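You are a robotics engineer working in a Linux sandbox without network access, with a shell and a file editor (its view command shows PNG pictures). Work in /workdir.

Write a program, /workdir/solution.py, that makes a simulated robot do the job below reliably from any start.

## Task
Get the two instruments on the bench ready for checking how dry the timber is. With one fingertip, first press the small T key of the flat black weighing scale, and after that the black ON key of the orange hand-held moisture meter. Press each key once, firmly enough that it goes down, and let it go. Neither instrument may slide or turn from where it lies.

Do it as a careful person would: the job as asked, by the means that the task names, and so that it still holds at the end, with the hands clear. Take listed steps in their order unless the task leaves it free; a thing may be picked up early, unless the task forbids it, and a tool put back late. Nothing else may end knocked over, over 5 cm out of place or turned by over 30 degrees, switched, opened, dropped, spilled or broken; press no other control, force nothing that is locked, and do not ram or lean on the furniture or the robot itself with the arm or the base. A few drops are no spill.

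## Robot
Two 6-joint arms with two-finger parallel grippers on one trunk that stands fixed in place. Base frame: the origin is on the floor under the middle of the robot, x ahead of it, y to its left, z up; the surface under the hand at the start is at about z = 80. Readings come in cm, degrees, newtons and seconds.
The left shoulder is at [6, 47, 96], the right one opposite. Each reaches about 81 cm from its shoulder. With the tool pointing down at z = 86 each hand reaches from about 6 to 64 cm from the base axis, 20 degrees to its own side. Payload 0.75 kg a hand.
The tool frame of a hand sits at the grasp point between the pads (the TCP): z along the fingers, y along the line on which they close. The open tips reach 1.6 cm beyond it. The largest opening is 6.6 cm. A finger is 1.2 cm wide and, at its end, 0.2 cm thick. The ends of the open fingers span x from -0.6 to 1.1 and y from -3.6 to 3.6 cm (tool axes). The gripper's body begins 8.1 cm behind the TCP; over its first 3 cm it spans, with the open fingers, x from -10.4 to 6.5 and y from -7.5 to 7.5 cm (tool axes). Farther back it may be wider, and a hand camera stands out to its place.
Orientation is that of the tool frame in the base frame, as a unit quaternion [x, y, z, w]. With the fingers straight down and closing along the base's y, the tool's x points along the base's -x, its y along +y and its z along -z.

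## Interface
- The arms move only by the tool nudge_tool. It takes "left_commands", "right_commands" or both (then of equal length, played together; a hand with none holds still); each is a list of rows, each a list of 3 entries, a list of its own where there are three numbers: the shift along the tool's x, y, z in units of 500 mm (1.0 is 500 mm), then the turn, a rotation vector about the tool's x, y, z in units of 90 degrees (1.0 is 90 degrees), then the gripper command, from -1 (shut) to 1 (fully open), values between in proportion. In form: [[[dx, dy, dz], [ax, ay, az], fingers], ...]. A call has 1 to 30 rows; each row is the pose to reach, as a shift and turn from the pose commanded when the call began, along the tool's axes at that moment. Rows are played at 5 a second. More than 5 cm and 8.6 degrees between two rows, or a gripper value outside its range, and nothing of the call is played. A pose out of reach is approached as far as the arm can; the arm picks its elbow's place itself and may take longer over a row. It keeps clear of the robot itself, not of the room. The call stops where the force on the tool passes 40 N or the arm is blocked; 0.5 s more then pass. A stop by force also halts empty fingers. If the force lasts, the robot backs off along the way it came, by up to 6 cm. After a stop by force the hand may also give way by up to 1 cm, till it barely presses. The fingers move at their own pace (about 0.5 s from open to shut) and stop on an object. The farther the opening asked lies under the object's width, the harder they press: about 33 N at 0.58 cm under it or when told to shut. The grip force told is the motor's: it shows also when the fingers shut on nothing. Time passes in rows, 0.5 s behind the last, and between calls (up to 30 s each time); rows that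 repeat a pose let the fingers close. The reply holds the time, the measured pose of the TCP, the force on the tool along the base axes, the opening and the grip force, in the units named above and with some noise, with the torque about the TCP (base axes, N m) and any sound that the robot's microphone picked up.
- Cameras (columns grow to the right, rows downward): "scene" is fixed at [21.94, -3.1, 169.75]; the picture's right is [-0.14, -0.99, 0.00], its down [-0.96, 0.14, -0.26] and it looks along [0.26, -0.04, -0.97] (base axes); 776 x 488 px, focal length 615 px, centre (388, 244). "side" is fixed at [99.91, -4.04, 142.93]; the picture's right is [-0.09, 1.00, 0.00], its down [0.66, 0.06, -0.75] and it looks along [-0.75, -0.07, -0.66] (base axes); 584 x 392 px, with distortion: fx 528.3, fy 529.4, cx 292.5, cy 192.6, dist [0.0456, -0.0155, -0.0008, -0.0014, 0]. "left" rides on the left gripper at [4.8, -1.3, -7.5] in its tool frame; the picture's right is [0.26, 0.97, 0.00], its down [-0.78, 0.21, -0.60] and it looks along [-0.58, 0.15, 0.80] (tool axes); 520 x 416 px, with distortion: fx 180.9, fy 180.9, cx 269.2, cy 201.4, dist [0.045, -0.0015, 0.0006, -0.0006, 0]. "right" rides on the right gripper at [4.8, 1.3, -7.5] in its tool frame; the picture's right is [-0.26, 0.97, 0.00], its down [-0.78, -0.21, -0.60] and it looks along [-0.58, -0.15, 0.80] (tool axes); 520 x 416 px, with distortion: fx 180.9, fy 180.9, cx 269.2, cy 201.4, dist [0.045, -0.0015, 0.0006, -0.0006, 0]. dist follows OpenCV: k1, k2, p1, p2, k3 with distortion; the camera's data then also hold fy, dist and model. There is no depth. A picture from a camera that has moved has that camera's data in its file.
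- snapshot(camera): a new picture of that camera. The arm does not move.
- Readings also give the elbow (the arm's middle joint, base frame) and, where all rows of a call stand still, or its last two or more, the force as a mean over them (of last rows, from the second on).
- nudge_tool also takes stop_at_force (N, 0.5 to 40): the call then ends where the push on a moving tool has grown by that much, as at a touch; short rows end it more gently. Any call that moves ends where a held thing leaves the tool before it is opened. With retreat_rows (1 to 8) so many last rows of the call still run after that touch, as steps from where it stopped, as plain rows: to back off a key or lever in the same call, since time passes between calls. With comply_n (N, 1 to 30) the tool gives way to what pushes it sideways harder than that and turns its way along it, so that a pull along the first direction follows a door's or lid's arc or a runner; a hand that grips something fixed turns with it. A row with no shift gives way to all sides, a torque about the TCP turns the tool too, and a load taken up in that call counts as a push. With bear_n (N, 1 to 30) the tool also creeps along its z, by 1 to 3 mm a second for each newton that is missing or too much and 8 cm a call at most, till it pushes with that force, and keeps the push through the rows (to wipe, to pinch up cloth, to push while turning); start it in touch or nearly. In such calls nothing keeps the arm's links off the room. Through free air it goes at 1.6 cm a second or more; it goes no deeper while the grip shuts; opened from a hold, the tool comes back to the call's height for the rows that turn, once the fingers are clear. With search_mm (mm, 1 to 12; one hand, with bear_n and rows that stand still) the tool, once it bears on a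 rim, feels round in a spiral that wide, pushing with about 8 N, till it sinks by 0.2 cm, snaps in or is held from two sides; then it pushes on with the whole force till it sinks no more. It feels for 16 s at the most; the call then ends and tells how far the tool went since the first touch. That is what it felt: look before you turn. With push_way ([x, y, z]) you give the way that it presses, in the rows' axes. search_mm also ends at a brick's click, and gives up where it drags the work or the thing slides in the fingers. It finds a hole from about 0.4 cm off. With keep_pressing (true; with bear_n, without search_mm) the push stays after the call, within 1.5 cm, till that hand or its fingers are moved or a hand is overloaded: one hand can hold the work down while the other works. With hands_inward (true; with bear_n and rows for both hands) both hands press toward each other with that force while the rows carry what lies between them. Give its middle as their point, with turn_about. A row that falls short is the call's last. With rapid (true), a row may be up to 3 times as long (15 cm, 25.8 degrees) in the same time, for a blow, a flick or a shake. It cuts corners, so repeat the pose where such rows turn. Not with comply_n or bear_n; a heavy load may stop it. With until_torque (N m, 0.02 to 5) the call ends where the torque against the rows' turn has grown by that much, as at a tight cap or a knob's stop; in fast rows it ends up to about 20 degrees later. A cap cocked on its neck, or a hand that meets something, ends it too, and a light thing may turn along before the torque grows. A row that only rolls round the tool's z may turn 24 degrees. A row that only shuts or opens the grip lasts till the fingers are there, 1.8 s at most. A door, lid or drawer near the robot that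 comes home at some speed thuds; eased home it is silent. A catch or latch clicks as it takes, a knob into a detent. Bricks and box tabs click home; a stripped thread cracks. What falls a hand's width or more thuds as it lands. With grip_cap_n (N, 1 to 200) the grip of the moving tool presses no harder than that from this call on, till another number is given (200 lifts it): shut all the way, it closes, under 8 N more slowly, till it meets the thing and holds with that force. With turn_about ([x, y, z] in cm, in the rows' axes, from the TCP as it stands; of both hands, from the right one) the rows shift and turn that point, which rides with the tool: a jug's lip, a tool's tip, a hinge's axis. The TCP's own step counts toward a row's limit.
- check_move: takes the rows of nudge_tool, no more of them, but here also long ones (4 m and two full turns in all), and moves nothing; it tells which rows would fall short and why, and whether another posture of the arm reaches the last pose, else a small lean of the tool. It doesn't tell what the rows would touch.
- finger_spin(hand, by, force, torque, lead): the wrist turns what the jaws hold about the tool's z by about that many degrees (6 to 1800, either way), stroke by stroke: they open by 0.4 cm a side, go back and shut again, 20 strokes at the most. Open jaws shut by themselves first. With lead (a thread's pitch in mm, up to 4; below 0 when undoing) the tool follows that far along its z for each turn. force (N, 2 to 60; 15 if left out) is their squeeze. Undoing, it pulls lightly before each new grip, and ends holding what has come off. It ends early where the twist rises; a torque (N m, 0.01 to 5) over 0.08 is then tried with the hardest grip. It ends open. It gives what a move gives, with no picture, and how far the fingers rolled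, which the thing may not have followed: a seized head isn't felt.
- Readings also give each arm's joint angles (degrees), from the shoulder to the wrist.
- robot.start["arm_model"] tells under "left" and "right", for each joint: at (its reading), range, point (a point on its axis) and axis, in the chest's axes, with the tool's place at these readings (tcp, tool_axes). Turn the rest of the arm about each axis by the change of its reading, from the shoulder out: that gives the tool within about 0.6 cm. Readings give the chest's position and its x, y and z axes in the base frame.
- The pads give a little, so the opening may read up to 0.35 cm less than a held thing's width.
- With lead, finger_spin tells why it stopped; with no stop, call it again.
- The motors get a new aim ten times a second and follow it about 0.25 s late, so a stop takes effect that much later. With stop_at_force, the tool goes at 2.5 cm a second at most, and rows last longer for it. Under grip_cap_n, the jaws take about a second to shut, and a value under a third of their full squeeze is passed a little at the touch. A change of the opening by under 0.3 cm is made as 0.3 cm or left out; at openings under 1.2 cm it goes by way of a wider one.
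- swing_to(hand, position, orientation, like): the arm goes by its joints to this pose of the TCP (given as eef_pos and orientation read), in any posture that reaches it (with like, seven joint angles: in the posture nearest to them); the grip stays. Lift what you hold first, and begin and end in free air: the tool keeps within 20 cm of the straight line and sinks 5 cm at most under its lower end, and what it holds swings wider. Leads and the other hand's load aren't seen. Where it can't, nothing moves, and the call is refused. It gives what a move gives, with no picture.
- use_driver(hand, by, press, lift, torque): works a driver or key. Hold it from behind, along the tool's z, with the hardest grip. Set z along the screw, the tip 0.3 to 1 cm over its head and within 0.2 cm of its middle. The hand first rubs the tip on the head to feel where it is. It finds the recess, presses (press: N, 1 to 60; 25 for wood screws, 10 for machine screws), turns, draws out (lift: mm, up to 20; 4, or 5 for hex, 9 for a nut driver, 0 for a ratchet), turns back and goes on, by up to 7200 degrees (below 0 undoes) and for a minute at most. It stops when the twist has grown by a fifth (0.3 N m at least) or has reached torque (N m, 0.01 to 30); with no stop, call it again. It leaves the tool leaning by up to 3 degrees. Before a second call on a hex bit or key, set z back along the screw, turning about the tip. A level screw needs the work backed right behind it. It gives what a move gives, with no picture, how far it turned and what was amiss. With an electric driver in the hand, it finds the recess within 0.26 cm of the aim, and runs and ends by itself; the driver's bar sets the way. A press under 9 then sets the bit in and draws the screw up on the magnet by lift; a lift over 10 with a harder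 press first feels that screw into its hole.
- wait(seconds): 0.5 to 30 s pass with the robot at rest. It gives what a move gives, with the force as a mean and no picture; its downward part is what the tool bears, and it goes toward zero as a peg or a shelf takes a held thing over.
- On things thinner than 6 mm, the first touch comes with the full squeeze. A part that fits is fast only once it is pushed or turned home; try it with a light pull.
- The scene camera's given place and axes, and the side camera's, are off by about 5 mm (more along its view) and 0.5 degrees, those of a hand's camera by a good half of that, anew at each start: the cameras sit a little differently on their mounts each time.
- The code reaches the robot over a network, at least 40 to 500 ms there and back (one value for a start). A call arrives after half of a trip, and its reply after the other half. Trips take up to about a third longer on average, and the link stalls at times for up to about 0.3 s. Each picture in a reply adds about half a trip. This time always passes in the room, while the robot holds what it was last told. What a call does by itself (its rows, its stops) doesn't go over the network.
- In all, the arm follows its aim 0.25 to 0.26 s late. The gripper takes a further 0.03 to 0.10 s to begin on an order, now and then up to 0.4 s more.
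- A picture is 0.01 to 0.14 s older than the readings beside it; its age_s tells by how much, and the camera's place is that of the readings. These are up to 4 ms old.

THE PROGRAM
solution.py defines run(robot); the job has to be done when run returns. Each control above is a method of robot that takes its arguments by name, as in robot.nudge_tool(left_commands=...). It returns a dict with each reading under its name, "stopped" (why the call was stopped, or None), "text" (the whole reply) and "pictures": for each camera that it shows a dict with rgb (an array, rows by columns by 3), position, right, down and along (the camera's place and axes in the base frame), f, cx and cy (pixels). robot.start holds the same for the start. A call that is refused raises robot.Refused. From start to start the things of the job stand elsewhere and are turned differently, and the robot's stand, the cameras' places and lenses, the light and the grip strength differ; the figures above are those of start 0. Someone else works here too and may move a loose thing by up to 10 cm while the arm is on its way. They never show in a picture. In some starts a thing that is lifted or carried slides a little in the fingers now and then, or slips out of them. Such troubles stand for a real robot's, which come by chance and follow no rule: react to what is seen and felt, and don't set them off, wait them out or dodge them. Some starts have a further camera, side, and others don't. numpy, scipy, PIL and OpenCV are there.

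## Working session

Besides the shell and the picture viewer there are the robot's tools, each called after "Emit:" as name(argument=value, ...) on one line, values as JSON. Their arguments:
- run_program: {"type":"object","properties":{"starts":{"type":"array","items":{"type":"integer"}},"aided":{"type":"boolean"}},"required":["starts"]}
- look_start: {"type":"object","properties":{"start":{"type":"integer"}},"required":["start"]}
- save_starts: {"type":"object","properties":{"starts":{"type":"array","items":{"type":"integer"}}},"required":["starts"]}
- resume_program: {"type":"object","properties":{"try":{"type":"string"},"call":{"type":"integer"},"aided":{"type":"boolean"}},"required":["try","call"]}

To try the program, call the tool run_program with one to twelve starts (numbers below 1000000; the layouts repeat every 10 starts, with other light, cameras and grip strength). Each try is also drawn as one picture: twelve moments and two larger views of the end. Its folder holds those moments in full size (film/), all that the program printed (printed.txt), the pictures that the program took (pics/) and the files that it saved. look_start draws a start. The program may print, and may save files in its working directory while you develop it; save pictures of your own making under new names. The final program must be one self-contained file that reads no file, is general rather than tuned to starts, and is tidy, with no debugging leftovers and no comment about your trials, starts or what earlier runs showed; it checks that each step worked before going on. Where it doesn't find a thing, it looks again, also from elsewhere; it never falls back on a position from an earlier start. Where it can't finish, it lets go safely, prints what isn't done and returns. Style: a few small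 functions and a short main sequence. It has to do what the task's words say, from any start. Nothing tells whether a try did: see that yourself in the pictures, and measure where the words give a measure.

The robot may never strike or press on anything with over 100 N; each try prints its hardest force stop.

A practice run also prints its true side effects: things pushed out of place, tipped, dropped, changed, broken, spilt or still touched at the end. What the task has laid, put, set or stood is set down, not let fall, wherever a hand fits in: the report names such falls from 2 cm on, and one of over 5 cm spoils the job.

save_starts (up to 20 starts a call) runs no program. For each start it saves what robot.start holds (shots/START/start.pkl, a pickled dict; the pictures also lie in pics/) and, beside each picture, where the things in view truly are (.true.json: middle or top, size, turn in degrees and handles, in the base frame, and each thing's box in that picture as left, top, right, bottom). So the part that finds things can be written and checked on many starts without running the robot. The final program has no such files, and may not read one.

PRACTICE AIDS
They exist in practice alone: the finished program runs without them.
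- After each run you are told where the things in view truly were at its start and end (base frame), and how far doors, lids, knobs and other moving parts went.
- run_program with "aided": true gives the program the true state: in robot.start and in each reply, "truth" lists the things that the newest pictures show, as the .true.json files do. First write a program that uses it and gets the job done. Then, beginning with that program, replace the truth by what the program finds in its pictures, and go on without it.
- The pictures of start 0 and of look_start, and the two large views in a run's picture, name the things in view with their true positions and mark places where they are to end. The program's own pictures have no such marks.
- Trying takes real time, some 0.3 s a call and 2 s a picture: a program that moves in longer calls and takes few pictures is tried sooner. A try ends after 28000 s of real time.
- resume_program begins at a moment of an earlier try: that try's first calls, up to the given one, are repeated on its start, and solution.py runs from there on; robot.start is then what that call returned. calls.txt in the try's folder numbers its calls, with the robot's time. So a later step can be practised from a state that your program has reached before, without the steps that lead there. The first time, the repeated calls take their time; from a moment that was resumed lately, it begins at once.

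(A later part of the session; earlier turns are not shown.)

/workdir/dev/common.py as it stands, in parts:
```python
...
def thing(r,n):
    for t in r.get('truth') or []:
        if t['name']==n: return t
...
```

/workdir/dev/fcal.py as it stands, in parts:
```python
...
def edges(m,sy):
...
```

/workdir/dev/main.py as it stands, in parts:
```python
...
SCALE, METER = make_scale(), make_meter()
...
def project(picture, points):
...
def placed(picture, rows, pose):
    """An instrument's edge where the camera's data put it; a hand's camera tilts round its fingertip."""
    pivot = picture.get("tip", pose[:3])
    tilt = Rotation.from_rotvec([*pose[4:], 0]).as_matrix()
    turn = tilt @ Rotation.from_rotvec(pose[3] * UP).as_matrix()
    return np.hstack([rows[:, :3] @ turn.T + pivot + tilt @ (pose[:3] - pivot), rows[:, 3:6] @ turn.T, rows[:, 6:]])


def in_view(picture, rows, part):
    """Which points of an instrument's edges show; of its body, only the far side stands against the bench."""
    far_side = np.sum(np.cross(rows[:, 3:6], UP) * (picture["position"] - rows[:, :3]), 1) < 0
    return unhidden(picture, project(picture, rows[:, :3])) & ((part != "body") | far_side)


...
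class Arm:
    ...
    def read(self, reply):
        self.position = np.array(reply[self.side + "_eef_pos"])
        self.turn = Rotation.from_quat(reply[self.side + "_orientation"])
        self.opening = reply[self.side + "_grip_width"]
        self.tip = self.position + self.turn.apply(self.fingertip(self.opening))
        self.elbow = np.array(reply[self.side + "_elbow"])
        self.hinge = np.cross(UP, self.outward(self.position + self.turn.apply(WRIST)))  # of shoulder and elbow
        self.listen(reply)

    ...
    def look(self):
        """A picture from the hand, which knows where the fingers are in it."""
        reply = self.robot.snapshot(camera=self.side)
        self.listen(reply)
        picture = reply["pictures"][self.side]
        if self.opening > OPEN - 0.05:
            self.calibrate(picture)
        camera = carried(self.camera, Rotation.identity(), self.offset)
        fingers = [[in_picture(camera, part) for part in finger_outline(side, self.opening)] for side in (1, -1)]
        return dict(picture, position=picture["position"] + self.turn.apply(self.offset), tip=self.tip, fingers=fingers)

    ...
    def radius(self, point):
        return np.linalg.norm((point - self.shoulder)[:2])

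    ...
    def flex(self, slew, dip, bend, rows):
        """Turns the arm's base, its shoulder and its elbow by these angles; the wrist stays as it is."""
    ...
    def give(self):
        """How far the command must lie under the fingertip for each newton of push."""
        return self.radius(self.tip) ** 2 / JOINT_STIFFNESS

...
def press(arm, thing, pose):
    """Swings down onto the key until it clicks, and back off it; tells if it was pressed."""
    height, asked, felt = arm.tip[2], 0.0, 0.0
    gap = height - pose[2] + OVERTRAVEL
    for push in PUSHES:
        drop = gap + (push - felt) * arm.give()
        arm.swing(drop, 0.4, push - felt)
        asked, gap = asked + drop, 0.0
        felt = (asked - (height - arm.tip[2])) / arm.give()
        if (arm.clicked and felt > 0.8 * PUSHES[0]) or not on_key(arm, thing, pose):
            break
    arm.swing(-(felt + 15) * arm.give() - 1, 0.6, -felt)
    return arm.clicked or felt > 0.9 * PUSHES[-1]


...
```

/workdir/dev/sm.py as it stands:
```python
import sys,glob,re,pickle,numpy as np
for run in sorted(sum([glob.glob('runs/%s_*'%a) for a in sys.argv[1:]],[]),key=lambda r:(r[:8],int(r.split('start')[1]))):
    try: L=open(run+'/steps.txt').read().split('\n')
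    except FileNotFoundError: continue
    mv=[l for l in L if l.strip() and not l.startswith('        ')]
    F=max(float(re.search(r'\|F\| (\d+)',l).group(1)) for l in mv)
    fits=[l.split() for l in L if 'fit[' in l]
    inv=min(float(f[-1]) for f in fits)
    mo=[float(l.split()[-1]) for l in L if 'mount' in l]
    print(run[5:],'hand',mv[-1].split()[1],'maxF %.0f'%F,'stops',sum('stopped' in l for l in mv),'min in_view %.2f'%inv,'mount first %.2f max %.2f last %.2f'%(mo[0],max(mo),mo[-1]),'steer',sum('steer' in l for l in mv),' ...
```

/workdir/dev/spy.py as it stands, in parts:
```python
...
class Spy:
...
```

Emit:
run_program(starts=[104,108,110,113,122,129], aided=true)

```text
start 104: the program ran to its end; ended at 51 s after 38 calls; force stops 0; side effects: none; picture: runs/016_start104/film.png
truly, at the start (base frame, cm): kitchen scale tare button middle [40.2, -10.8, 81.9], slid to -0.0 (shut 0.0, open 0.2); meter power button middle [42.0, 19.8, 82.3], slid to -0.0 (shut 0.0, open 0.2); kitchen scale middle [32.1, -17.1, 80.9], turned 95.0 degrees; moisture meter middle [42.4, 15.7, 81.1], turned -85.0 degrees; paint brush middle [51.5, -34.0, 80.7], turned -88.0 degrees; fine sanding block middle [63.3, 1.5, 81.3], turned -1.0 degrees; wax tin lid middle [59.0, -38.0, 83.2], turned -90.0 degrees; oak bowl middle [68.0, -22.0, 82.9], turned -90.0 degrees; coarse sanding block middle [62.5, 18.5, 81.3], turned -3.0 degrees; wax tin middle [59.0, -38.0, 81.7], turned -90.0 degrees; medium sanding block middle [62.9, 10.0, 81.3], turned -5.0 degrees
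truly, at the end (base frame, cm): kitchen scale tare button middle [40.2, -10.8, 81.9], slid to -0.0 (shut 0.0, open 0.2); meter power button middle [42.0, 19.7, 82.3], slid to -0.0 (shut 0.0, open 0.2); kitchen scale middle [32.1, -17.1, 80.9], turned 95.0 degrees; moisture meter middle [42.4, 15.6, 81.1], turned -85.0 degrees; paint brush middle [51.5, -34.0, 80.7], turned -88.0 degrees; wax tin lid middle [59.0, -38.0, 83.2], turned -90.0 degrees; wax tin middle [59.0, -38.0, 81.7], turned -90.0 degrees; parting tool middle [53.1, 67.0, 81.7], turned 89.0 degrees; bowl gouge middle [60.8, 54.0, 81.7], turned 91.0 degrees
truly, parts that move: kitchen scale tare button slides from 0 (shut) to 2 (open) mm: -0 at the start, -0 to 2 on the way, -0 at the end; meter power button slides from 0 (shut) to 2 (open) mm: -0 at the start, -0 to 1.5 on the way, -0 at the end
Pressed the T key; the scale lies as it lay.
Pressed the ON key; the moisture meter lies as it lay.
The meter's display is on.

start 108: the program ran to its end; ended at 54 s after 38 calls; force stops 0; side effects: none; picture: runs/016_start108/film.png
truly, at the start (base frame, cm): kitchen scale tare button middle [35.7, -16.2, 81.9], slid to -0.0 (shut 0.0, open 0.2); meter power button middle [34.0, 18.2, 82.3], slid to -0.0 (shut 0.0, open 0.2); kitchen scale middle [32.9, -6.4, 80.9], turned -17.0 degrees; moisture meter middle [35.4, 22.1, 81.1], turned 71.0 degrees; medium sanding block middle [62.9, 20.0, 81.3], turned -5.0 degrees; fine sanding block middle [63.3, 11.5, 81.3], turned -1.0 degrees; paint brush middle [51.5, -24.0, 80.7], turned -88.0 degrees; coarse sanding block middle [62.5, 28.5, 81.3], turned -3.0 degrees; wax tin lid middle [59.0, -28.0, 83.2], turned -90.0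 degrees; wax tin middle [59.0, -28.0, 81.7], turned -90.0 degrees; felt buffer middle [73.5, 16.0, 82.4], turned -90.0 degrees; wax stick middle [71.5, 28.0, 81.0], turned -82.0 degrees; oak bowl middle [68.0, -12.0, 82.9], turned -90.0 degrees
truly, at the end (base frame, cm): kitchen scale tare button middle [35.7, -16.2, 81.9], slid to -0.0 (shut 0.0, open 0.2); meter power button middle [34.1, 18.2, 82.3], slid to -0.0 (shut 0.0, open 0.2); kitchen scale middle [32.9, -6.4, 80.9], turned -17.0 degrees; moisture meter middle [35.4, 22.1, 81.1], turned 71.0 degrees; paint brush middle [51.5, -24.0, 80.7], turned -88.0 degrees; wax tin lid middle [59.0, -28.0, 83.2], turned -90.0 degrees; wax tin middle [59.0, -28.0, 81.7], turned -90.0 degrees; bowl gouge middle [60.8, 64.0, 81.7], turned 91.0 degrees; coarse sanding block middle [62.5, 28.5, 81.3], turned -3.0 degrees; parting tool middle [53.1, 77.0, 81.7], turned 89.0 degrees
truly, parts that move: kitchen scale tare button slides from 0 (shut) to 2 (open) mm: -0 at the start, -0 to 2 on the way, -0 at the end; meter power button slides from 0 (shut) to 2 (open) mm: -0 at the start, -0 to 1.5 on the way, -0 at the end
Pressed the T key; the scale lies as it lay.
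Pressed the ON key; the moisture meter lies as it lay.
The meter's display is on.

start 110: the program ran to its end; ended at 66 s after 42 calls; force stops 0; side effects: none; picture: runs/016_start110/film.png
truly, at the start (base frame, cm): kitchen scale tare button middle [56.5, -23.6, 81.9], slid to -0.0 (shut 0.0, open 0.2); meter power button middle [46.0, 8.2, 82.3], slid to -0.0 (shut 0.0, open 0.2); kitchen scale middle [51.0, -15.0, 80.9], turned 0.0 degrees; moisture meter middle [44.0, 4.6, 81.1], turned -119.0 degrees; medium sanding block middle [67.9, 10.0, 81.3], turned -5.0 degrees; coarse sanding block middle [67.5, 18.5, 81.3], turned -3.0 degrees; fine sanding block middle [68.3, 1.5, 81.3], turned -1.0 degrees
truly, at the end (base frame, cm): kitchen scale tare button middle [56.5, -23.6, 81.9], slid to -0.0 (shut 0.0, open 0.2); meter power button middle [46.0, 8.2, 82.3], slid to -0.0 (shut 0.0, open 0.2); kitchen scale middle [51.0, -15.0, 80.9], turned 0.0 degrees; moisture meter middle [44.1, 4.6, 81.1], turned -119.0 degrees; paint brush middle [56.5, -34.0, 80.7], turned -88.0 degrees; wax tin lid middle [64.0, -38.0, 83.2], turned -90.0 degrees; parting tool middle [58.1, 67.0, 81.7], turned 89.0 degrees; wax tin middle [64.0, -38.0, 81.7], turned -90.0 degrees; bowl gouge middle [65.8, 54.0, 81.7], turned 91.0 degrees
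truly, parts that move: kitchen scale tare button slides from 0 (shut) to 2 (open) mm: -0 at the start, -0 to 2 on the way, -0 at the end; meter power button slides from 0 (shut) to 2 (open) mm: -0 at the start, -0 to 1.5 on the way, -0 at the end
Pressed the T key; the scale lies as it lay.
Pressed the ON key; the moisture meter lies as it lay.
The meter's display is on.

start 113: the program ran to its end; ended at 76 s after 42 calls; force stops 0; side effects: none; picture: runs/016_start113/film.png
truly, at the start (base frame, cm): kitchen scale tare button middle [28.0, -16.6, 81.9], slid to -0.0 (shut 0.0, open 0.2); meter power button middle [37.7, 4.1, 82.3], slid to -0.0 (shut 0.0, open 0.2); kitchen scale middle [36.5, -10.9, 80.9], turned -88.0 degrees; moisture meter middle [35.2, 7.5, 81.1], turned 126.0 degrees; paint brush middle [51.5, -29.0, 80.7], turned -88.0 degrees; wax tin lid middle [59.0, -33.0, 83.2], turned -90.0 degrees; wax tin middle [59.0, -33.0, 81.7], turned -90.0 degrees; fine sanding block middle [63.3, 6.5, 81.3], turned -1.0 degrees; medium sanding block middle [62.9, 15.0, 81.3], turned -5.0 degrees; coarse sanding block middle [62.5, 23.5, 81.3], turned -3.0 degrees; oak bowl middle [68.0, -17.0, 82.9], turned -90.0 degrees; felt wax block middle [70.0, -32.5, 81.1]; felt buffer middle [73.5, 11.0, 82.4], turned -90.0 degrees; wax stick middle [71.5, 23.0, 81.0], turned -82.0 degrees
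truly, at the end (base frame, cm): kitchen scale tare button middle [28.0, -16.6, 81.9], slid to -0.0 (shut 0.0, open 0.2); meter power button middle [37.7, 4.1, 82.3], slid to -0.0 (shut 0.0, open 0.2); kitchen scale middle [36.5, -10.9, 80.9], turned -89.0 degrees; moisture meter middle [35.3, 7.5, 81.1], turned 126.0 degrees; paint brush middle [51.5, -29.0, 80.7], turned -88.0 degrees; wax tin lid middle [59.0, -33.0, 83.2], turned -90.0 degrees; wax tin middle [59.0, -33.0, 81.7], turned -90.0 degrees; bowl gouge middle [60.8, 59.0, 81.7], turned 91.0 degrees; parting tool middle [53.1, 72.0, 81.7], turned 89.0 degrees
truly, parts that move: kitchen scale tare button slides from 0 (shut) to 2 (open) mm: -0 at the start, -0 to 2 on the way, -0 at the end; meter power button slides from 0 (shut) to 2 (open) mm: -0 at the start, -0 to 1.5 on the way, -0 at the end
Pressed the T key; the scale lies as it lay.
Pressed the ON key; the moisture meter lies as it lay.
The meter's display is on.

start 122: the program ran to its end; ended at 57 s after 44 calls; force stops 0; side effects: none; picture: runs/016_start122/film.png
truly, at the start (base frame, cm): kitchen scale tare button middle [23.2, -16.0, 81.9], slid to -0.0 (shut 0.0, open 0.2); meter power button middle [43.4, 9.5, 82.3], slid to -0.0 (shut 0.0, open 0.2); kitchen scale middle [33.2, -13.8, 80.9], turned -110.0 degrees; moisture meter middle [47.4, 10.4, 81.1], turned 13.0 degrees; medium sanding block middle [62.9, 10.0, 81.3], turned -5.0 degrees; paint brush middle [51.5, -34.0, 80.7], turned -88.0 degrees; coarse sanding block middle [62.5, 18.5, 81.3], turned -3.0 degrees; fine sanding block middle [63.3, 1.5, 81.3], turned -1.0 degrees; wax tin lid middle [59.0, -38.0, 83.2], turned -90.0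 degrees; wax tin middle [59.0, -38.0, 81.7], turned -90.0 degrees; oak bowl middle [68.0, -22.0, 82.9], turned -90.0 degrees
truly, at the end (base frame, cm): kitchen scale tare button middle [23.2, -16.0, 81.9], slid to -0.0 (shut 0.0, open 0.2); meter power button middle [43.3, 9.5, 82.3], slid to -0.0 (shut 0.0, open 0.2); kitchen scale middle [33.2, -13.8, 80.9], turned -110.0 degrees; moisture meter middle [47.4, 10.4, 81.1], turned 12.0 degrees; paint brush middle [51.5, -34.0, 80.7], turned -88.0 degrees; wax tin lid middle [59.0, -38.0, 83.2], turned -90.0 degrees; wax tin middle [59.0, -38.0, 81.7], turned -90.0 degrees; parting tool middle [53.1, 67.0, 81.7], turned 89.0 degrees; bowl gouge middle [60.8, 54.0, 81.7], turned 91.0 degrees
truly, parts that move: kitchen scale tare button slides from 0 (shut) to 2 (open) mm: -0 at the start, -0 to 2 on the way, -0 at the end; meter power button slides from 0 (shut) to 2 (open) mm: -0 at the start, -0 to 1.5 on the way, -0 at the end
Pressed the T key; the scale lies as it lay.
Pressed the ON key; the moisture meter lies as it lay.
The meter's display is on.

start 129: the program ran to its end; ended at 55 s after 40 calls; force stops 0; side effects: none; picture: runs/016_start129/film.png
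truly, at the start (base frame, cm): kitchen scale tare button middle [51.5, -23.6, 81.9], slid to -0.0 (shut 0.0, open 0.2); meter power button middle [38.3, 11.6, 82.3], slid to -0.0 (shut 0.0, open 0.2); kitchen scale middle [46.0, -15.0, 80.9], turned 0.0 degrees; moisture meter middle [34.3, 10.6, 81.1], turned -165.0 degrees; paint brush middle [51.5, -34.0, 80.7], turned -88.0 degrees; wax tin lid middle [59.0, -38.0, 83.2], turned -90.0 degrees; wax tin middle [59.0, -38.0, 81.7], turned -90.0 degrees; oak bowl middle [68.0, -22.0, 82.9], turned -90.0 degrees; medium sanding block middle [62.9, 10.0, 81.3], turned -5.0 degrees; coarse sanding block middle [62.5, 18.5, 81.3], turned -3.0 degrees; felt wax block middle [70.0, -37.5, 81.1]; fine sanding block middle [63.3, 1.5, 81.3], turned -1.0 degrees; wax stick middle [71.5, 18.0, 81.0], turned -82.0 degrees
truly, at the end (base frame, cm): kitchen scale tare button middle [51.5, -23.6, 81.9], slid to -0.0 (shut 0.0, open 0.2); meter power button middle [38.3, 11.7, 82.3], slid to -0.0 (shut 0.0, open 0.2); kitchen scale middle [46.0, -15.0, 80.9], turned 0.0 degrees; moisture meter middle [34.3, 10.6, 81.1], turned -165.0 degrees; paint brush middle [51.5, -34.0, 80.7], turned -88.0 degrees; wax tin lid middle [59.0, -38.0, 83.2], turned -90.0 degrees; parting tool middle [53.1, 67.0, 81.7], turned 89.0 degrees; wax tin middle [59.0, -38.0, 81.7], turned -90.0 degrees; bowl gouge middle [60.8, 54.0, 81.7], turned 91.0 degrees; skew scraper middle [66.8, 57.0, 81.8], turned 88.0 degrees
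truly, parts that move: kitchen scale tare button slides from 0 (shut) to 2 (open) mm: -0 at the start, -0 to 2 on the way, -0 at the end; meter power button slides from 0 (shut) to 2 (open) mm: -0 at the start, -0 to 1.5 on the way, -0 at the end
Pressed the T key; the scale lies as it lay.
Pressed the ON key; the moisture meter lies as it lay.
The meter's display is on.
```

```bash
cd /workdir && python dev/sm.py 016 | cut -c1-170; for r in runs/016_*; do echo $r; grep "swing<press" $r/steps.txt | sed -E 's/ p \[[^]]*\]//; s/ F \[[^]]*\]//' | cut -c1-150; done; python dev/jt.py 99 runs/016_start108 | sed -n '4,16p' | cut -c1-170; python - <<'EOF'
import pickle,numpy as np,cv2,sys
sys.path.insert(0,'dev');import main as M
from PIL import Image
rows=[]
for s,key in ((108,'scale'),(110,'moisture meter'),(129,'moisture meter')):
    L=pickle.load(open('runs/016_start%d/log.pkl'%s,'rb'))
    F=[r for t,r in L if t=='fit' and r['thing']==key and 'tip' in r['picture']]
    F=[f for f in F if f['spread'][0]<0.5]
    ims=[]
    for f in (F[1],F[-2],F[-1]):
        p=f['picture'];im=cv2.resize(p['rgb'],None,fx=2,fy=2,interpolation=cv2.INTER_CUBIC)
        th=M.SCALE if key=='scale' else M.METER
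        for name,e in th.edges.items():
            r=M.placed(p,e,f['pose']);u=M.in_view(p,r,name)
            for q,ok in zip(M.project(p,r[:,:3]),u): cv2.circle(im,tuple(np.int32(q*2+0.5)),1,(0,255,0) if ok else (255,0,0),-1)
        cv2.circle(im,tuple(np.int32(M.project(p,p['tip'])*2+0.5)),3,(255,255,0),-1)
        ims.append(im[120:520,250:850])
    rows.append(np.hstack(ims))
Image.fromarray(np.vstack(rows)).save('m.png')
EOF
```

```text
016_start104 hand l maxF 25 stops 0 min in_view 0.98 mount first 1.00 max 1.00 last 1.00 steer 3 contrast ['0.511'] aims 1.33 0.13 0.08 1.26 0.31 0.15 0.16
016_start108 hand l maxF 34 stops 0 min in_view 0.97 mount first 0.82 max 0.90 last 0.78 steer 3 contrast ['0.555'] aims 0.76 0.48 0.10 0.11 0.94 0.11 0.13
016_start110 hand r maxF 25 stops 0 min in_view 0.92 mount first 1.00 max 1.00 last 1.00 steer 5 contrast ['0.890'] aims 1.34 0.38 0.21 0.16 0.07 1.12 0.42 0.07 0.07
016_start113 hand r maxF 26 stops 0 min in_view 0.99 mount first 1.00 max 1.00 last 1.00 steer 4 contrast ['0.704'] aims 1.32 0.36 0.34 0.06 0.21 1.24 0.16 0.24 0.23
016_start122 hand l maxF 26 stops 0 min in_view 0.89 mount first 1.00 max 1.00 last 1.00 steer 6 contrast ['0.625'] aims 1.64 0.32 0.27 0.07 0.11 1.45 0.26 0.24 0.14 0.14
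016_start129 hand r maxF 27 stops 0 min in_view 0.97 mount first 1.00 max 1.00 last 1.00 steer 4 contrast ['0.610'] aims 1.28 0.47 0.08 0.08 1.12 0.44 0.12 0.15
runs/016_start104
 21.9 l swing<press n=8 lean 38 |F| 25 w 1.96 J [51.1, 59.9, 30.6] click [(0.2, [40.2, -10.8]), (-0.0, [42.0, 19.8])]
 24.7 l swing<press n=11 lean 40 |F| 23 w 2.00 J [49.7, 59.9, 30.4]  [(-0.0, [40.2, -10.8]), (-0.0, [42.0, 19.8])]
 41.3 l swing<press n=6 lean 15 |F| 14 w 6.55 J [25.2, 98.6, 40.9] click [(-0.0, [40.2, -10.8]), (0.15, [42.0, 19.8])]
 43.2 l swing<press n=7 lean 16 |F| 9 w 6.59 J [24.2, 98.4, 41.1]  [(-0.0, [40.2, -10.8]), (-0.0, [42.0, 19.7])]
runs/016_start108
 24.6 l swing<press n=8 lean 41 |F| 15 w 1.97 J [56.6, 49.9, 32.8] click [(0.2, [35.7, -16.2]), (-0.0, [34.0, 18.2])]
 27.6 l swing<press n=12 lean 41 |F| 16 w 2.02 J [55.7, 49.8, 33.2]  [(-0.0, [35.7, -16.2]), (-0.0, [34.0, 18.2])]
 44.5 l swing<press n=6 lean 14 |F| 19 w 6.57 J [18.5, 109.9, 37.6] click [(-0.0, [35.7, -16.2]), (0.15, [34.0, 18.2])]
 46.5 l swing<press n=7 lean 15 |F| 10 w 6.59 J [17.4, 109.6, 37.9]  [(-0.0, [35.7, -16.2]), (-0.0, [34.1, 18.2])]
runs/016_start110
 29.7 r swing<press n=7 lean 30 |F| 17 w 6.48 J [34.3, 87.2, 28.2] click [(0.2, [56.5, -23.6]), (-0.0, [46.0, 8.2])]
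 32.4 r swing<press n=9 lean 31 |F| 8 w 6.60 J [33.5, 87.1, 28.6]  [(-0.0, [56.5, -23.6]), (-0.0, [46.0, 8.2])]
 52.2 r swing<press n=7 lean 39 |F| 14 w 1.96 J [51.2, 60.7, 28.7] click [(-0.0, [56.5, -23.6]), (0.15, [46.0, 8.2])]
 55.2 r swing<press n=11 lean 41 |F| 18 w 2.00 J [50.1, 60.3, 29.2]  [(-0.0, [56.5, -23.6]), (-0.0, [46.0, 8.2])]
runs/016_start113
 35.1 r swing<press n=6 lean 16 |F| 15 w 6.53 J [12.9, 120.2, 31.0] click [(0.2, [28.0, -16.6]), (-0.0, [37.7, 4.1])]
 37.4 r swing<press n=6 lean 17 |F| 10 w 6.60 J [11.4, 120.2, 31.2]  [(-0.0, [28.0, -16.6]), (-0.0, [37.7, 4.1])]
 60.9 r swing<press n=7 lean 22 |F| 19 w 6.56 J [48.2, 57.6, 52.2] click [(-0.0, [28.0, -16.6]), (0.15, [37.7, 4.1])]
 63.9 r swing<press n=10 lean 23 |F| 13 w 6.60 J [47.2, 57.2, 52.5]  [(-0.0, [28.0, -16.6]), (-0.0, [37.7, 4.1])]
runs/016_start122
 25.0 l swing<press n=7 lean 33 |F| 20 w 1.94 J [48.5, 62.0, 36.5] click [(0.2, [23.2, -16.0]), (-0.0, [43.4, 9.5])]
 27.7 l swing<press n=11 lean 34 |F| 11 w 2.02 J [47.4, 61.3, 37.3]  [(-0.0, [23.2, -16.0]), (-0.0, [43.4, 9.5])]
 46.2 l swing<press n=7 lean 15 |F| 17 w 6.52 J [37.7, 75.8, 51.2] click [(-0.0, [23.2, -16.0]), (0.15, [43.4, 9.5])]
 48.4 l swing<press n=8 lean 15 |F| 10 w 6.60 J [37.3, 75.6, 51.8]  [(-0.0, [23.2, -16.0]), (-0.0, [43.3, 9.5])]
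runs/016_start129
 22.4 r swing<press n=6 lean 31 |F| 14 w 6.55 J [27.3, 99.5, 22.7] click [(0.2, [51.5, -23.6]), (-0.0, [38.3, 11.6])]
 24.6 r swing<press n=8 lean 31 |F| 11 w 6.60 J [26.4, 99.4, 23.3]  [(-0.0, [51.5, -23.6]), (-0.0, [38.3, 11.6])]
 42.1 r swing<press n=8 lean 36 |F| 12 w 1.95 J [50.8, 59.2, 34.4] click [(-0.0, [51.5, -23.6]), (0.15, [38.3, 11.7])]
 44.9 r swing<press n=11 lean 37 |F| 11 w 2.00 J [49.7, 58.7, 35.0]  [(-0.0, [51.5, -23.6]), (-0.0, [38.3, 11.7])]
move<survey        yaw   0.8 sh   0.8 el   5.3 wr   3.3 | J   65.8  29.2  80.3  27.6 | dist 60.40 lat -69.13 z 90.99 |F| 20 [(-0.0, 35.7, -16.2), (-0.0, 34.0, 18.2), '']
move<stand_off     yaw  -0.2 sh   1.2 el   5.7 wr   3.6 | J   65.1  40.5  69.5  26.2 | dist 66.70 lat -75.78 z 88.29 |F| 23 [(-0.0, 35.7, -16.2), (-0.0, 34.0, 18.2), '']
move<stand_off     yaw   0.2 sh   2.0 el   6.6 wr   4.4 | J   64.4  53.5  49.3  33.0 | dist 71.74 lat -80.45 z 86.13 |F| 34 [(-0.0, 35.7, -16.2), (-0.0, 34.0, 18.2), '']
steer<hover        yaw   1.1 sh  -3.3 el  -2.2 wr  -0.6 | J   64.7  53.6  49.0  33.2 | dist 71.82 lat -80.88 z 86.13 |F| 6 [(-0.0, 35.7, -16.2), (-0.0, 34.0, 18.2), '']
steer<hover        yaw   0.1 sh  -2.5 el  -1.5 wr  -0.5 | J   65.0  53.6  49.8  32.9 | dist 71.61 lat -81.05 z 85.56 |F| 4 [(-0.0, 35.7, -16.2), (-0.0, 34.0, 18.2), '']
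swing<hover        yaw   0.8 sh  -3.4 el  -2.4 wr  -0.8 | J   65.1  55.7  49.8  32.9 | dist 71.61 lat -80.59 z 82.93 |F| 6 [(-0.0, 35.7, -16.2), (-0.0, 34.0, 18.2), '']
swing<press        yaw   1.0 sh -10.2 el  -6.5 wr  -2.0 | J   65.1  56.6  49.9  32.8 | dist 71.61 lat -80.41 z 81.83 |F| 15 [(0.2, 35.7, -16.2), (-0.0, 34.0, 18.2), 'clic
swing<press        yaw  -0.2 sh   2.7 el  -0.7 wr  -1.2 | J   65.2  55.7  49.8  33.2 | dist 71.56 lat -80.66 z 82.91 |F| 16 [(-0.0, 35.7, -16.2), (-0.0, 34.0, 18.2), '']
swing<rise         yaw   0.6 sh   1.5 el  -2.7 wr  -2.4 | J   65.2  45.8  49.8  33.2 | dist 71.56 lat -82.02 z 95.28 |F| 23 [(-0.0, 35.7, -16.2), (-0.0, 34.0, 18.2), '']
move<survey        yaw   0.0 sh   0.3 el  -4.5 wr  -3.2 | J   35.3 -10.3 125.6  43.4 | dist 32.48 lat -21.68 z 92.47 |F| 16 [(-0.0, 35.7, -16.2), (-0.0, 34.0, 18.2), '']
move<stand_off     yaw   0.5 sh   1.4 el   5.7 wr   3.3 | J   40.6   0.5 119.4  39.9 | dist 36.96 lat -26.62 z 89.53 |F| 15 [(-0.0, 35.7, -16.2), (-0.0, 34.0, 18.2), '']
move<stand_off     yaw   0.3 sh   0.8 el   5.1 wr   2.8 | J   43.7  12.0 110.6  37.5 | dist 42.43 lat -32.01 z 86.47 |F| 15 [(-0.0, 35.7, -16.2), (-0.0, 34.0, 18.2), '']
steer<hover        yaw   0.5 sh   1.2 el   4.9 wr   2.5 | J   45.1  12.2 110.0  37.6 | dist 42.71 lat -33.29 z 86.60 |F| 14 [(-0.0, 35.7, -16.2), (-0.0, 34.0, 18.2), '']
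```

View /workdir/m.png

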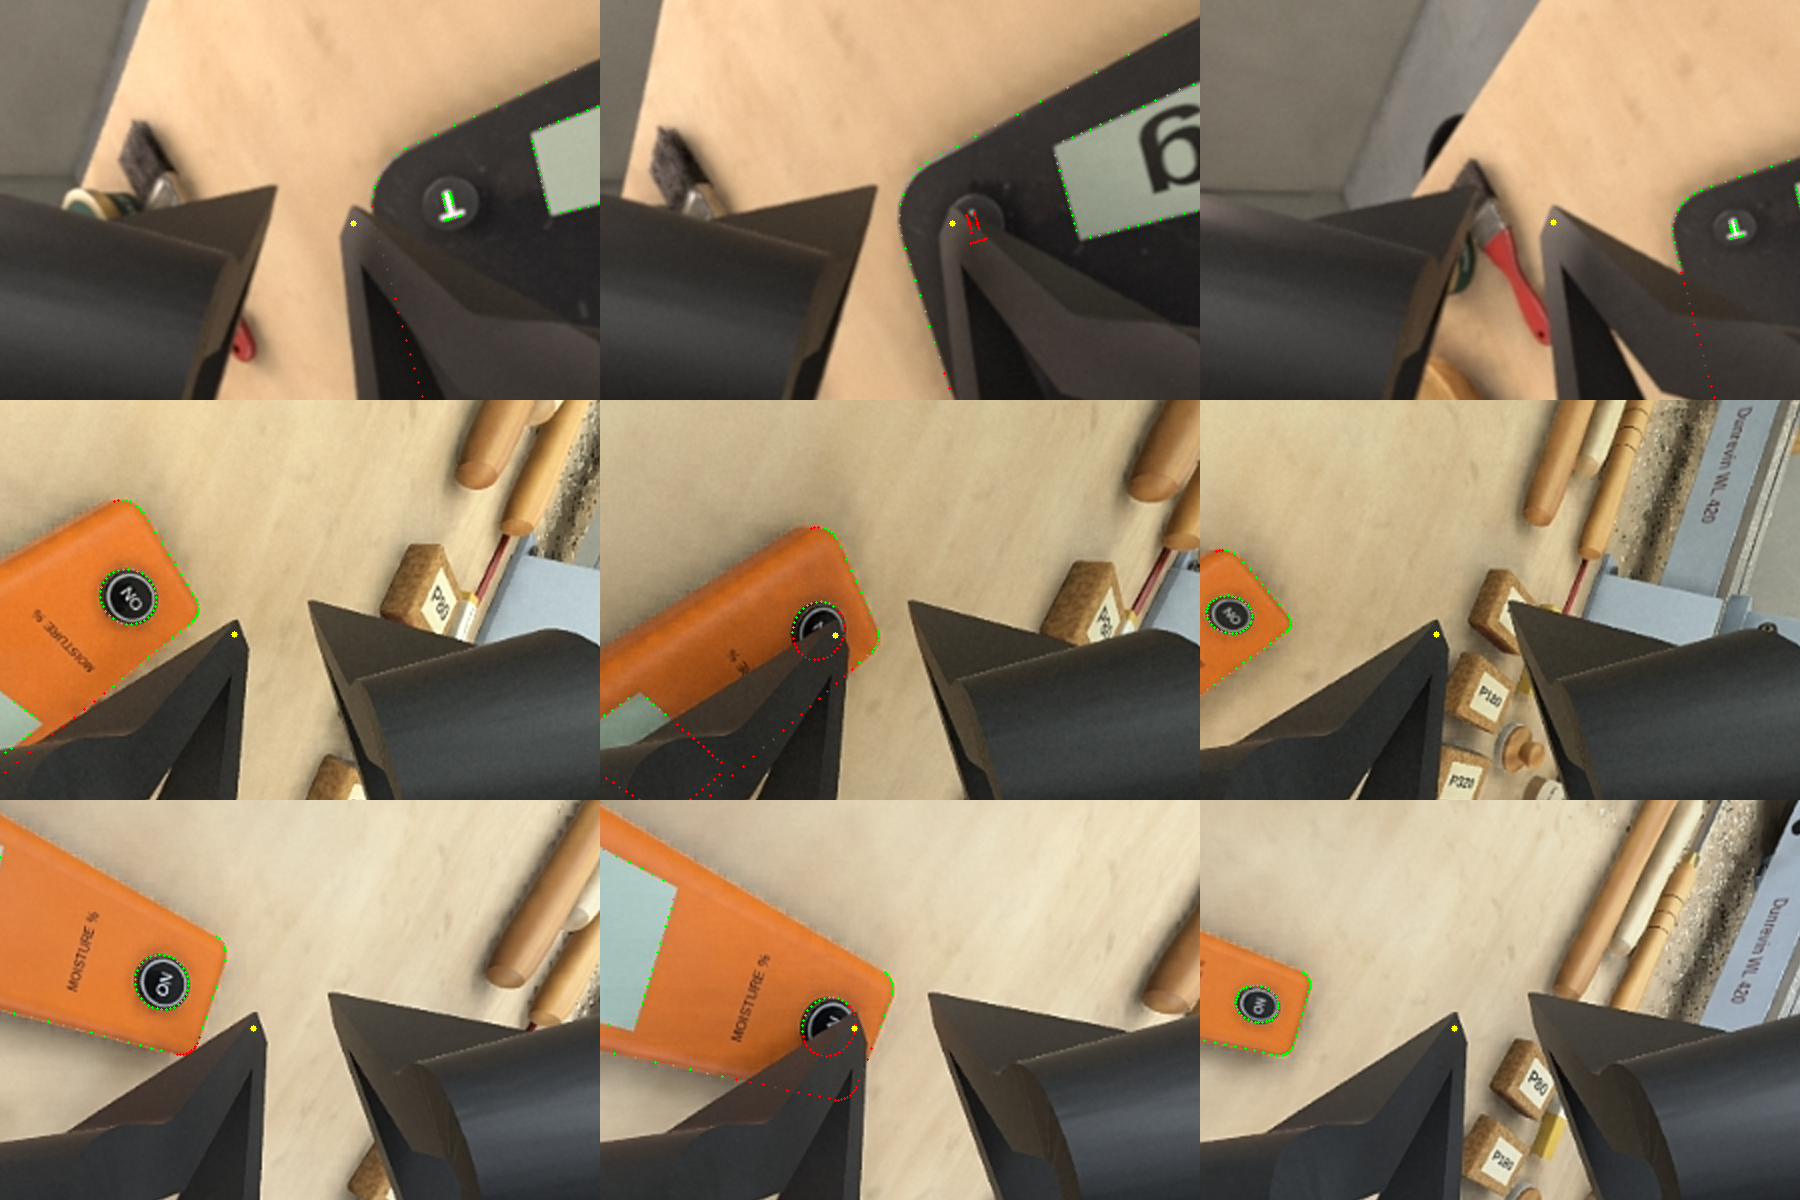

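```bash
cd /workdir && python - <<'EOF'
import pickle
print(set((pickle.load(open('shots/%d/start.pkl'%i,'rb'))[h+'_grip_width']) for i in range(20) for h in ('left','right')))
s=open('dev/main.py').read()
def rep(a,b):
    global s
    assert s.count(a)==1,(s.count(a),a)
    s=s.replace(a,b)
rep("OPEN - 0.05","OPEN - 0.1")
rep("arm.give() - 1, 0.6, -felt)","arm.give() - 2, 0.6, -felt)")
open('dev/main.py','w').write(s)
EOF
cat > dev/x4.py <<'EOF'

LAY={0:(56.5,-23.6,46,8.2),1:(51.5,-18.6,34.8,6.5),2:(23.2,-16,43.4,9.5),3:(28,-16.6,37.7,4.1),4:(40.2,-10.8,42,19.8),5:(33.7,-3.8,38.3,15.3),6:(51.5,-23.6,34.8,2.9),7:(51.1,-8.9,37.3,2.6),8:(35.7,-16.2,34,18.2),9:(51.5,-23.6,38.3,11.6)}
_r2=run;_loc=locate;_sur=survey;_hov=hover;_snap=Spy.snapshot
def run(robot):
    global locate,survey,hover
    T={t['name']:t['centre'][:2] for t in robot.start['truth']}
    k=np.r_[T['kitchen scale tare button'],T['meter power button']]
    lay=min(LAY,key=lambda i:np.linalg.norm(k-LAY[i]));done=set()
    def once(tag):
        if tag in done: return False
        done.add(tag);return True
    if lay in (1,8,2):
        def snap(s,camera):
            r=_snap(s,camera)
            if camera in('scene','side'): r['pictures'][camera]['rgb']=r['pictures'][camera]['rgb']*0
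            return r
        Spy.snapshot=snap
    if lay==5:
        def locate(robot,arms,thing):
            p,q=_loc(robot,arms,thing)
            return p,q+(np.array([-6,7,0,.3,0,0]) if thing is SCALE else np.array([7,-6,0,-.3,0,0]))*once(thing.key)
    if lay in (7,6):
        def survey(arm,thing,pose,h):
            p,q=_sur(arm,thing,pose,h)
            return p,q+(np.array([-4,3,0,.1,0,0]) if lay==7 else np.array([1.5,1.2,0,.15,0,0]))*once(thing.key)
    if lay==3:
        def hover(arm,thing,pose):
            q=_hov(arm,thing,pose)
            if once(thing.key): arm.flex((-2.5 if thing is SCALE else -7)/arm.radius(arm.tip),0,0,4)
            return q
    _r2(robot)
EOF
cat dev/main.py dev/spy.py dev/x4.py > solution.py
```

```text
{6.61, 6.6, 6.59}
```

Emit:
run_program(starts=[131,133,135,136,137,138], aided=true)

```text
start 131: the program ran to its end; ended at 96 s after 51 calls; force stops 0; side effects: none; picture: runs/017_start131/film.png
truly, at the start (base frame, cm): kitchen scale tare button middle [51.5, -18.6, 81.9], slid to -0.0 (shut 0.0, open 0.2); meter power button middle [34.8, 6.5, 82.3], slid to -0.0 (shut 0.0, open 0.2); kitchen scale middle [46.0, -10.0, 80.9], turned 0.0 degrees; moisture meter middle [35.4, 10.6, 81.1], turned 82.0 degrees; paint brush middle [51.5, -29.0, 80.7], turned -88.0 degrees; wax tin lid middle [59.0, -33.0, 83.2], turned -90.0 degrees; wax tin middle [59.0, -33.0, 81.7], turned -90.0 degrees; fine sanding block middle [63.3, 6.5, 81.3], turned -1.0 degrees; medium sanding block middle [62.9, 15.0, 81.3], turned -5.0 degrees; coarse sanding block middle [62.5, 23.5, 81.3], turned -3.0 degrees; oak bowl middle [68.0, -17.0, 82.9], turned -90.0 degrees; felt wax block middle [70.0, -32.5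, 81.1]; felt buffer middle [73.5, 11.0, 82.4], turned -90.0 degrees; wax stick middle [71.5, 23.0, 81.0], turned -82.0 degrees
truly, at the end (base frame, cm): kitchen scale tare button middle [51.5, -18.6, 81.9], slid to -0.0 (shut 0.0, open 0.2); meter power button middle [34.9, 6.5, 82.3], slid to -0.0 (shut 0.0, open 0.2); kitchen scale middle [46.0, -10.0, 80.9], turned 0.0 degrees; moisture meter middle [35.4, 10.7, 81.1], turned 82.0 degrees; paint brush middle [51.5, -29.0, 80.7], turned -88.0 degrees; wax tin lid middle [59.0, -33.0, 83.2], turned -90.0 degrees; wax tin middle [59.0, -33.0, 81.7], turned -90.0 degrees; bowl gouge middle [60.9, 59.0, 81.7], turned 91.0 degrees; parting tool middle [53.2, 72.0, 81.7], turned 89.0 degrees
truly, parts that move: kitchen scale tare button slides from 0 (shut) to 2 (open) mm: -0 at the start, -0 to 2 on the way, -0 at the end; meter power button slides from 0 (shut) to 2 (open) mm: -0 at the start, -0 to 1.5 on the way, -0 at the end
Pressed the T key; the scale lies as it lay.
Pressed the ON key; the moisture meter lies as it lay.
The meter's display is on.

start 133: the program ran to its end; ended at 122 s after 94 calls; force stops 0; side effects: none; picture: runs/017_start133/film.png
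truly, at the start (base frame, cm): kitchen scale tare button middle [28.0, -16.6, 81.9], slid to -0.0 (shut 0.0, open 0.2); meter power button middle [37.7, 4.1, 82.3], slid to -0.0 (shut 0.0, open 0.2); kitchen scale middle [36.5, -10.9, 80.9], turned -89.0 degrees; moisture meter middle [35.2, 7.5, 81.1], turned 126.0 degrees; paint brush middle [51.5, -29.0, 80.7], turned -88.0 degrees; medium sanding block middle [62.9, 15.0, 81.3], turned -5.0 degrees; fine sanding block middle [63.3, 6.5, 81.3], turned -1.0 degrees; coarse sanding block middle [62.5, 23.5, 81.3], turned -3.0 degrees; wax tin lid middle [59.0, -33.0, 83.2], turned -90.0 degrees; wax tin middle [59.0, -33.0, 81.7], turned -90.0 degrees; felt buffer middle [73.5, 11.0, 82.4], turned -90.0 degrees; wax stick middle [71.5, 23.0, 81.0], turned -82.0 degrees
truly, at the end (base frame, cm): kitchen scale tare button middle [28.0, -16.6, 81.9], slid to -0.0 (shut 0.0, open 0.2); meter power button middle [37.7, 4.1, 82.3], slid to -0.0 (shut 0.0, open 0.2); kitchen scale middle [36.5, -10.9, 80.9], turned -89.0 degrees; moisture meter middle [35.3, 7.5, 81.1], turned 126.0 degrees; paint brush middle [51.5, -29.0, 80.7], turned -88.0 degrees; wax tin lid middle [59.0, -33.0, 83.2], turned -90.0 degrees; wax tin middle [59.0, -33.0, 81.7], turned -90.0 degrees; bowl gouge middle [60.9, 59.0, 81.7], turned 91.0 degrees; parting tool middle [53.2, 72.0, 81.7], turned 89.0 degrees
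truly, parts that move: kitchen scale tare button slides from 0 (shut) to 2 (open) mm: -0 at the start, -0 to 2 on the way, -0 at the end; meter power button slides from 0 (shut) to 2 (open) mm: -0 at the start, -0 to 1.5 on the way, -0 at the end
Pressed the T key; the scale lies as it lay.
Pressed the ON key; the moisture meter lies as it lay.
The meter's display is on.

start 135: the program ran to its end; ended at 48 s after 36 calls; force stops 0; side effects: none; picture: runs/017_start135/film.png
truly, at the start (base frame, cm): kitchen scale tare button middle [33.7, -3.8, 81.9], slid to -0.0 (shut 0.0, open 0.2); meter power button middle [38.3, 15.3, 82.3], slid to -0.0 (shut 0.0, open 0.2); kitchen scale middle [43.8, -2.4, 80.9], turned -115.0 degrees; moisture meter middle [37.0, 19.2, 81.1], turned 109.0 degrees; paint brush middle [51.5, -29.0, 80.7], turned -88.0 degrees; fine sanding block middle [63.3, 6.5, 81.3], turned -1.0 degrees; coarse sanding block middle [62.5, 23.5, 81.3], turned -3.0 degrees; medium sanding block middle [62.9, 15.0, 81.3], turned -5.0 degrees; oak bowl middle [68.0, -17.0, 82.9], turned -90.0 degrees; wax tin lid middle [59.0, -33.0, 83.2], turned -90.0 degrees; wax tin middle [59.0, -33.0, 81.7], turned -90.0 degrees; wax stick middle [71.5, 23.0, 81.0], turned -82.0 degrees; felt buffer middle [73.5, 11.0, 82.4], turned -90.0 degrees
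truly, at the end (base frame, cm): kitchen scale tare button middle [33.7, -3.8, 81.9], slid to -0.0 (shut 0.0, open 0.2); meter power button middle [38.3, 15.3, 82.3], slid to -0.0 (shut 0.0, open 0.2); kitchen scale middle [43.8, -2.4, 80.9], turned -115.0 degrees; moisture meter middle [37.0, 19.2, 81.1], turned 109.0 degrees; paint brush middle [51.5, -29.0, 80.7], turned -88.0 degrees; wax tin lid middle [59.0, -33.0, 83.2], turned -90.0 degrees; wax tin middle [59.0, -33.0, 81.7], turned -90.0 degrees; bowl gouge middle [60.8, 59.0, 81.7], turned 91.0 degrees; parting tool middle [53.1, 72.0, 81.7], turned 89.0 degrees
truly, parts that move: kitchen scale tare button slides from 0 (shut) to 2 (open) mm: -0 at the start, -0 to 2 on the way, -0 at the end; meter power button slides from 0 (shut) to 2 (open) mm: -0 at the start, -0 to 1.5 on the way, -0 at the end
Pressed the T key; the scale lies as it lay.
Pressed the ON key; the moisture meter lies as it lay.
The meter's display is on.

start 136: the program ran to its end; ended at 61 s after 42 calls; force stops 0; side effects: none; picture: runs/017_start136/film.png
truly, at the start (base frame, cm): kitchen scale tare button middle [51.5, -23.6, 81.9], slid to -0.0 (shut 0.0, open 0.2); meter power button middle [34.8, 2.9, 82.3], slid to -0.0 (shut 0.0, open 0.2); kitchen scale middle [46.0, -15.0, 80.9], turned 0.0 degrees; moisture meter middle [37.1, 6.3, 81.1], turned 55.0 degrees; paint brush middle [51.5, -34.0, 80.7], turned -88.0 degrees; wax tin lid middle [59.0, -38.0, 83.2], turned -90.0 degrees; wax tin middle [59.0, -38.0, 81.7], turned -90.0 degrees; felt wax block middle [70.0, -37.5, 81.1]; oak bowl middle [68.0, -22.0, 82.9], turned -90.0 degrees; medium sanding block middle [62.9, 10.0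, 81.3], turned -5.0 degrees; fine sanding block middle [63.3, 1.5, 81.3], turned -1.0 degrees; coarse sanding block middle [62.5, 18.5, 81.3], turned -3.0 degrees
truly, at the end (base frame, cm): kitchen scale tare button middle [51.5, -23.6, 81.9], slid to -0.0 (shut 0.0, open 0.2); meter power button middle [34.7, 2.8, 82.3], slid to -0.0 (shut 0.0, open 0.2); kitchen scale middle [46.0, -15.0, 80.9], turned 0.0 degrees; moisture meter middle [37.1, 6.2, 81.1], turned 55.0 degrees; paint brush middle [51.5, -34.0, 80.7], turned -88.0 degrees; wax tin lid middle [59.0, -38.0, 83.2], turned -90.0 degrees; wax tin middle [59.0, -38.0, 81.7], turned -90.0 degrees; parting tool middle [53.2, 67.0, 81.7], turned 89.0 degrees; bowl gouge middle [60.8, 54.0, 81.7], turned 91.0 degrees
truly, parts that move: kitchen scale tare button slides from 0 (shut) to 2 (open) mm: -0 at the start, -0 to 2 on the way, -0 at the end; meter power button slides from 0 (shut) to 2 (open) mm: -0 at the start, -0 to 1.5 on the way, -0 at the end
Pressed the T key; the scale lies as it lay.
Pressed the ON key; the moisture meter lies as it lay.
The meter's display is on.

start 137: the program ran to its end; ended at 83 s after 48 calls; force stops 0; side effects: none; picture: runs/017_start137/film.png
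truly, at the start (base frame, cm): kitchen scale tare button middle [51.1, -8.9, 81.9], slid to -0.0 (shut 0.0, open 0.2); meter power button middle [37.3, 2.6, 82.3], slid to -0.0 (shut 0.0, open 0.2); kitchen scale middle [42.8, -14.8, 80.9], turned 93.0 degrees; moisture meter middle [41.4, 2.3, 81.1], turned -4.0 degrees; paint brush middle [51.5, -34.0, 80.7], turned -88.0 degrees; medium sanding block middle [62.9, 10.0, 81.3], turned -5.0 degrees; wax tin lid middle [59.0, -38.0, 83.2], turned -90.0 degrees; coarse sanding block middle [62.5, 18.5, 81.3], turned -3.0 degrees; fine sanding block middle [63.3, 1.5, 81.3], turned -1.0 degrees; wax tin middle [59.0, -38.0, 81.7], turned -90.0 degrees; oak bowl middle [68.0, -22.0, 82.9], turned -90.0 degrees; wax stick middle [71.5, 18.0, 81.0], turned -82.0 degrees; felt wax block middle [70.0, -37.5, 81.1]; felt buffer middle [73.5, 6.0, 82.4], turned -90.0 degrees
truly, at the end (base frame, cm): kitchen scale tare button middle [51.1, -8.9, 81.9], slid to -0.0 (shut 0.0, open 0.2); meter power button middle [37.3, 2.6, 82.3], slid to -0.0 (shut 0.0, open 0.2); kitchen scale middle [42.8, -14.8, 80.9], turned 93.0 degrees; moisture meter middle [41.4, 2.3, 81.1], turned -4.0 degrees; paint brush middle [51.5, -34.0, 80.7], turned -88.0 degrees; wax tin lid middle [59.0, -38.0, 83.2], turned -90.0 degrees; wax tin middle [59.0, -38.0, 81.7], turned -90.0 degrees; bowl gouge middle [60.8, 54.0, 81.7], turned 91.0 degrees
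truly, parts that move: kitchen scale tare button slides from 0 (shut) to 2 (open) mm: -0 at the start, -0 to 2 on the way, -0 at the end; meter power button slides from 0 (shut) to 2 (open) mm: -0 at the start, -0 to 1.5 on the way, -0 at the end
Looking again: the scale is no longer where it was.
Pressed the T key; the scale lies as it lay.
Looking again: the moisture meter is no longer where it was.
Pressed the ON key; the moisture meter lies as it lay.
The meter's display is on.

start 138: the program ran to its end; ended at 84 s after 51 calls; force stops 0; side effects: none; picture: runs/017_start138/film.png
truly, at the start (base frame, cm): kitchen scale tare button middle [35.7, -16.2, 81.9], slid to -0.0 (shut 0.0, open 0.2); meter power button middle [34.0, 18.2, 82.3], slid to -0.0 (shut 0.0, open 0.2); kitchen scale middle [32.9, -6.4, 80.9], turned -17.0 degrees; moisture meter middle [35.4, 22.1, 81.1], turned 71.0 degrees; paint brush middle [51.5, -24.0, 80.7], turned -88.0 degrees; wax tin lid middle [59.0, -28.0, 83.2], turned -90.0 degrees; wax tin middle [59.0, -28.0, 81.7], turned -90.0 degrees; fine sanding block middle [63.3, 11.5, 81.3], turned -1.0 degrees; medium sanding block middle [62.9, 20.0, 81.3], turned -5.0 degrees; oak bowl middle [68.0, -12.0, 82.9], turned -90.0 degrees; coarse sanding block middle [62.5, 28.5, 81.3], turned -3.0 degrees; felt wax block middle [70.0, -27.5, 81.1]
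truly, at the end (base frame, cm): kitchen scale tare button middle [35.7, -16.2, 81.9], slid to -0.0 (shut 0.0, open 0.2); meter power button middle [34.0, 18.2, 82.3], slid to -0.0 (shut 0.0, open 0.2); kitchen scale middle [32.9, -6.4, 80.9], turned -17.0 degrees; moisture meter middle [35.4, 22.1, 81.1], turned 71.0 degrees; paint brush middle [51.5, -24.0, 80.7], turned -88.0 degrees; wax tin lid middle [59.0, -28.0, 83.2], turned -90.0 degrees; wax tin middle [59.0, -28.0, 81.7], turned -90.0 degrees; bowl gouge middle [60.9, 64.0, 81.7], turned 91.0 degrees; coarse sanding block middle [62.5, 28.5, 81.3], turned -3.0 degrees; parting tool middle [53.2, 77.0, 81.7], turned 89.0 degrees
truly, parts that move: kitchen scale tare button slides from 0 (shut) to 2 (open) mm: -0 at the start, -0 to 2 on the way, -0 at the end; meter power button slides from 0 (shut) to 2 (open) mm: -0 at the start, -0 to 1.5 on the way, -0 at the end
Pressed the T key; the scale lies as it lay.
Pressed the ON key; the moisture meter lies as it lay.
The meter's display is on.
```

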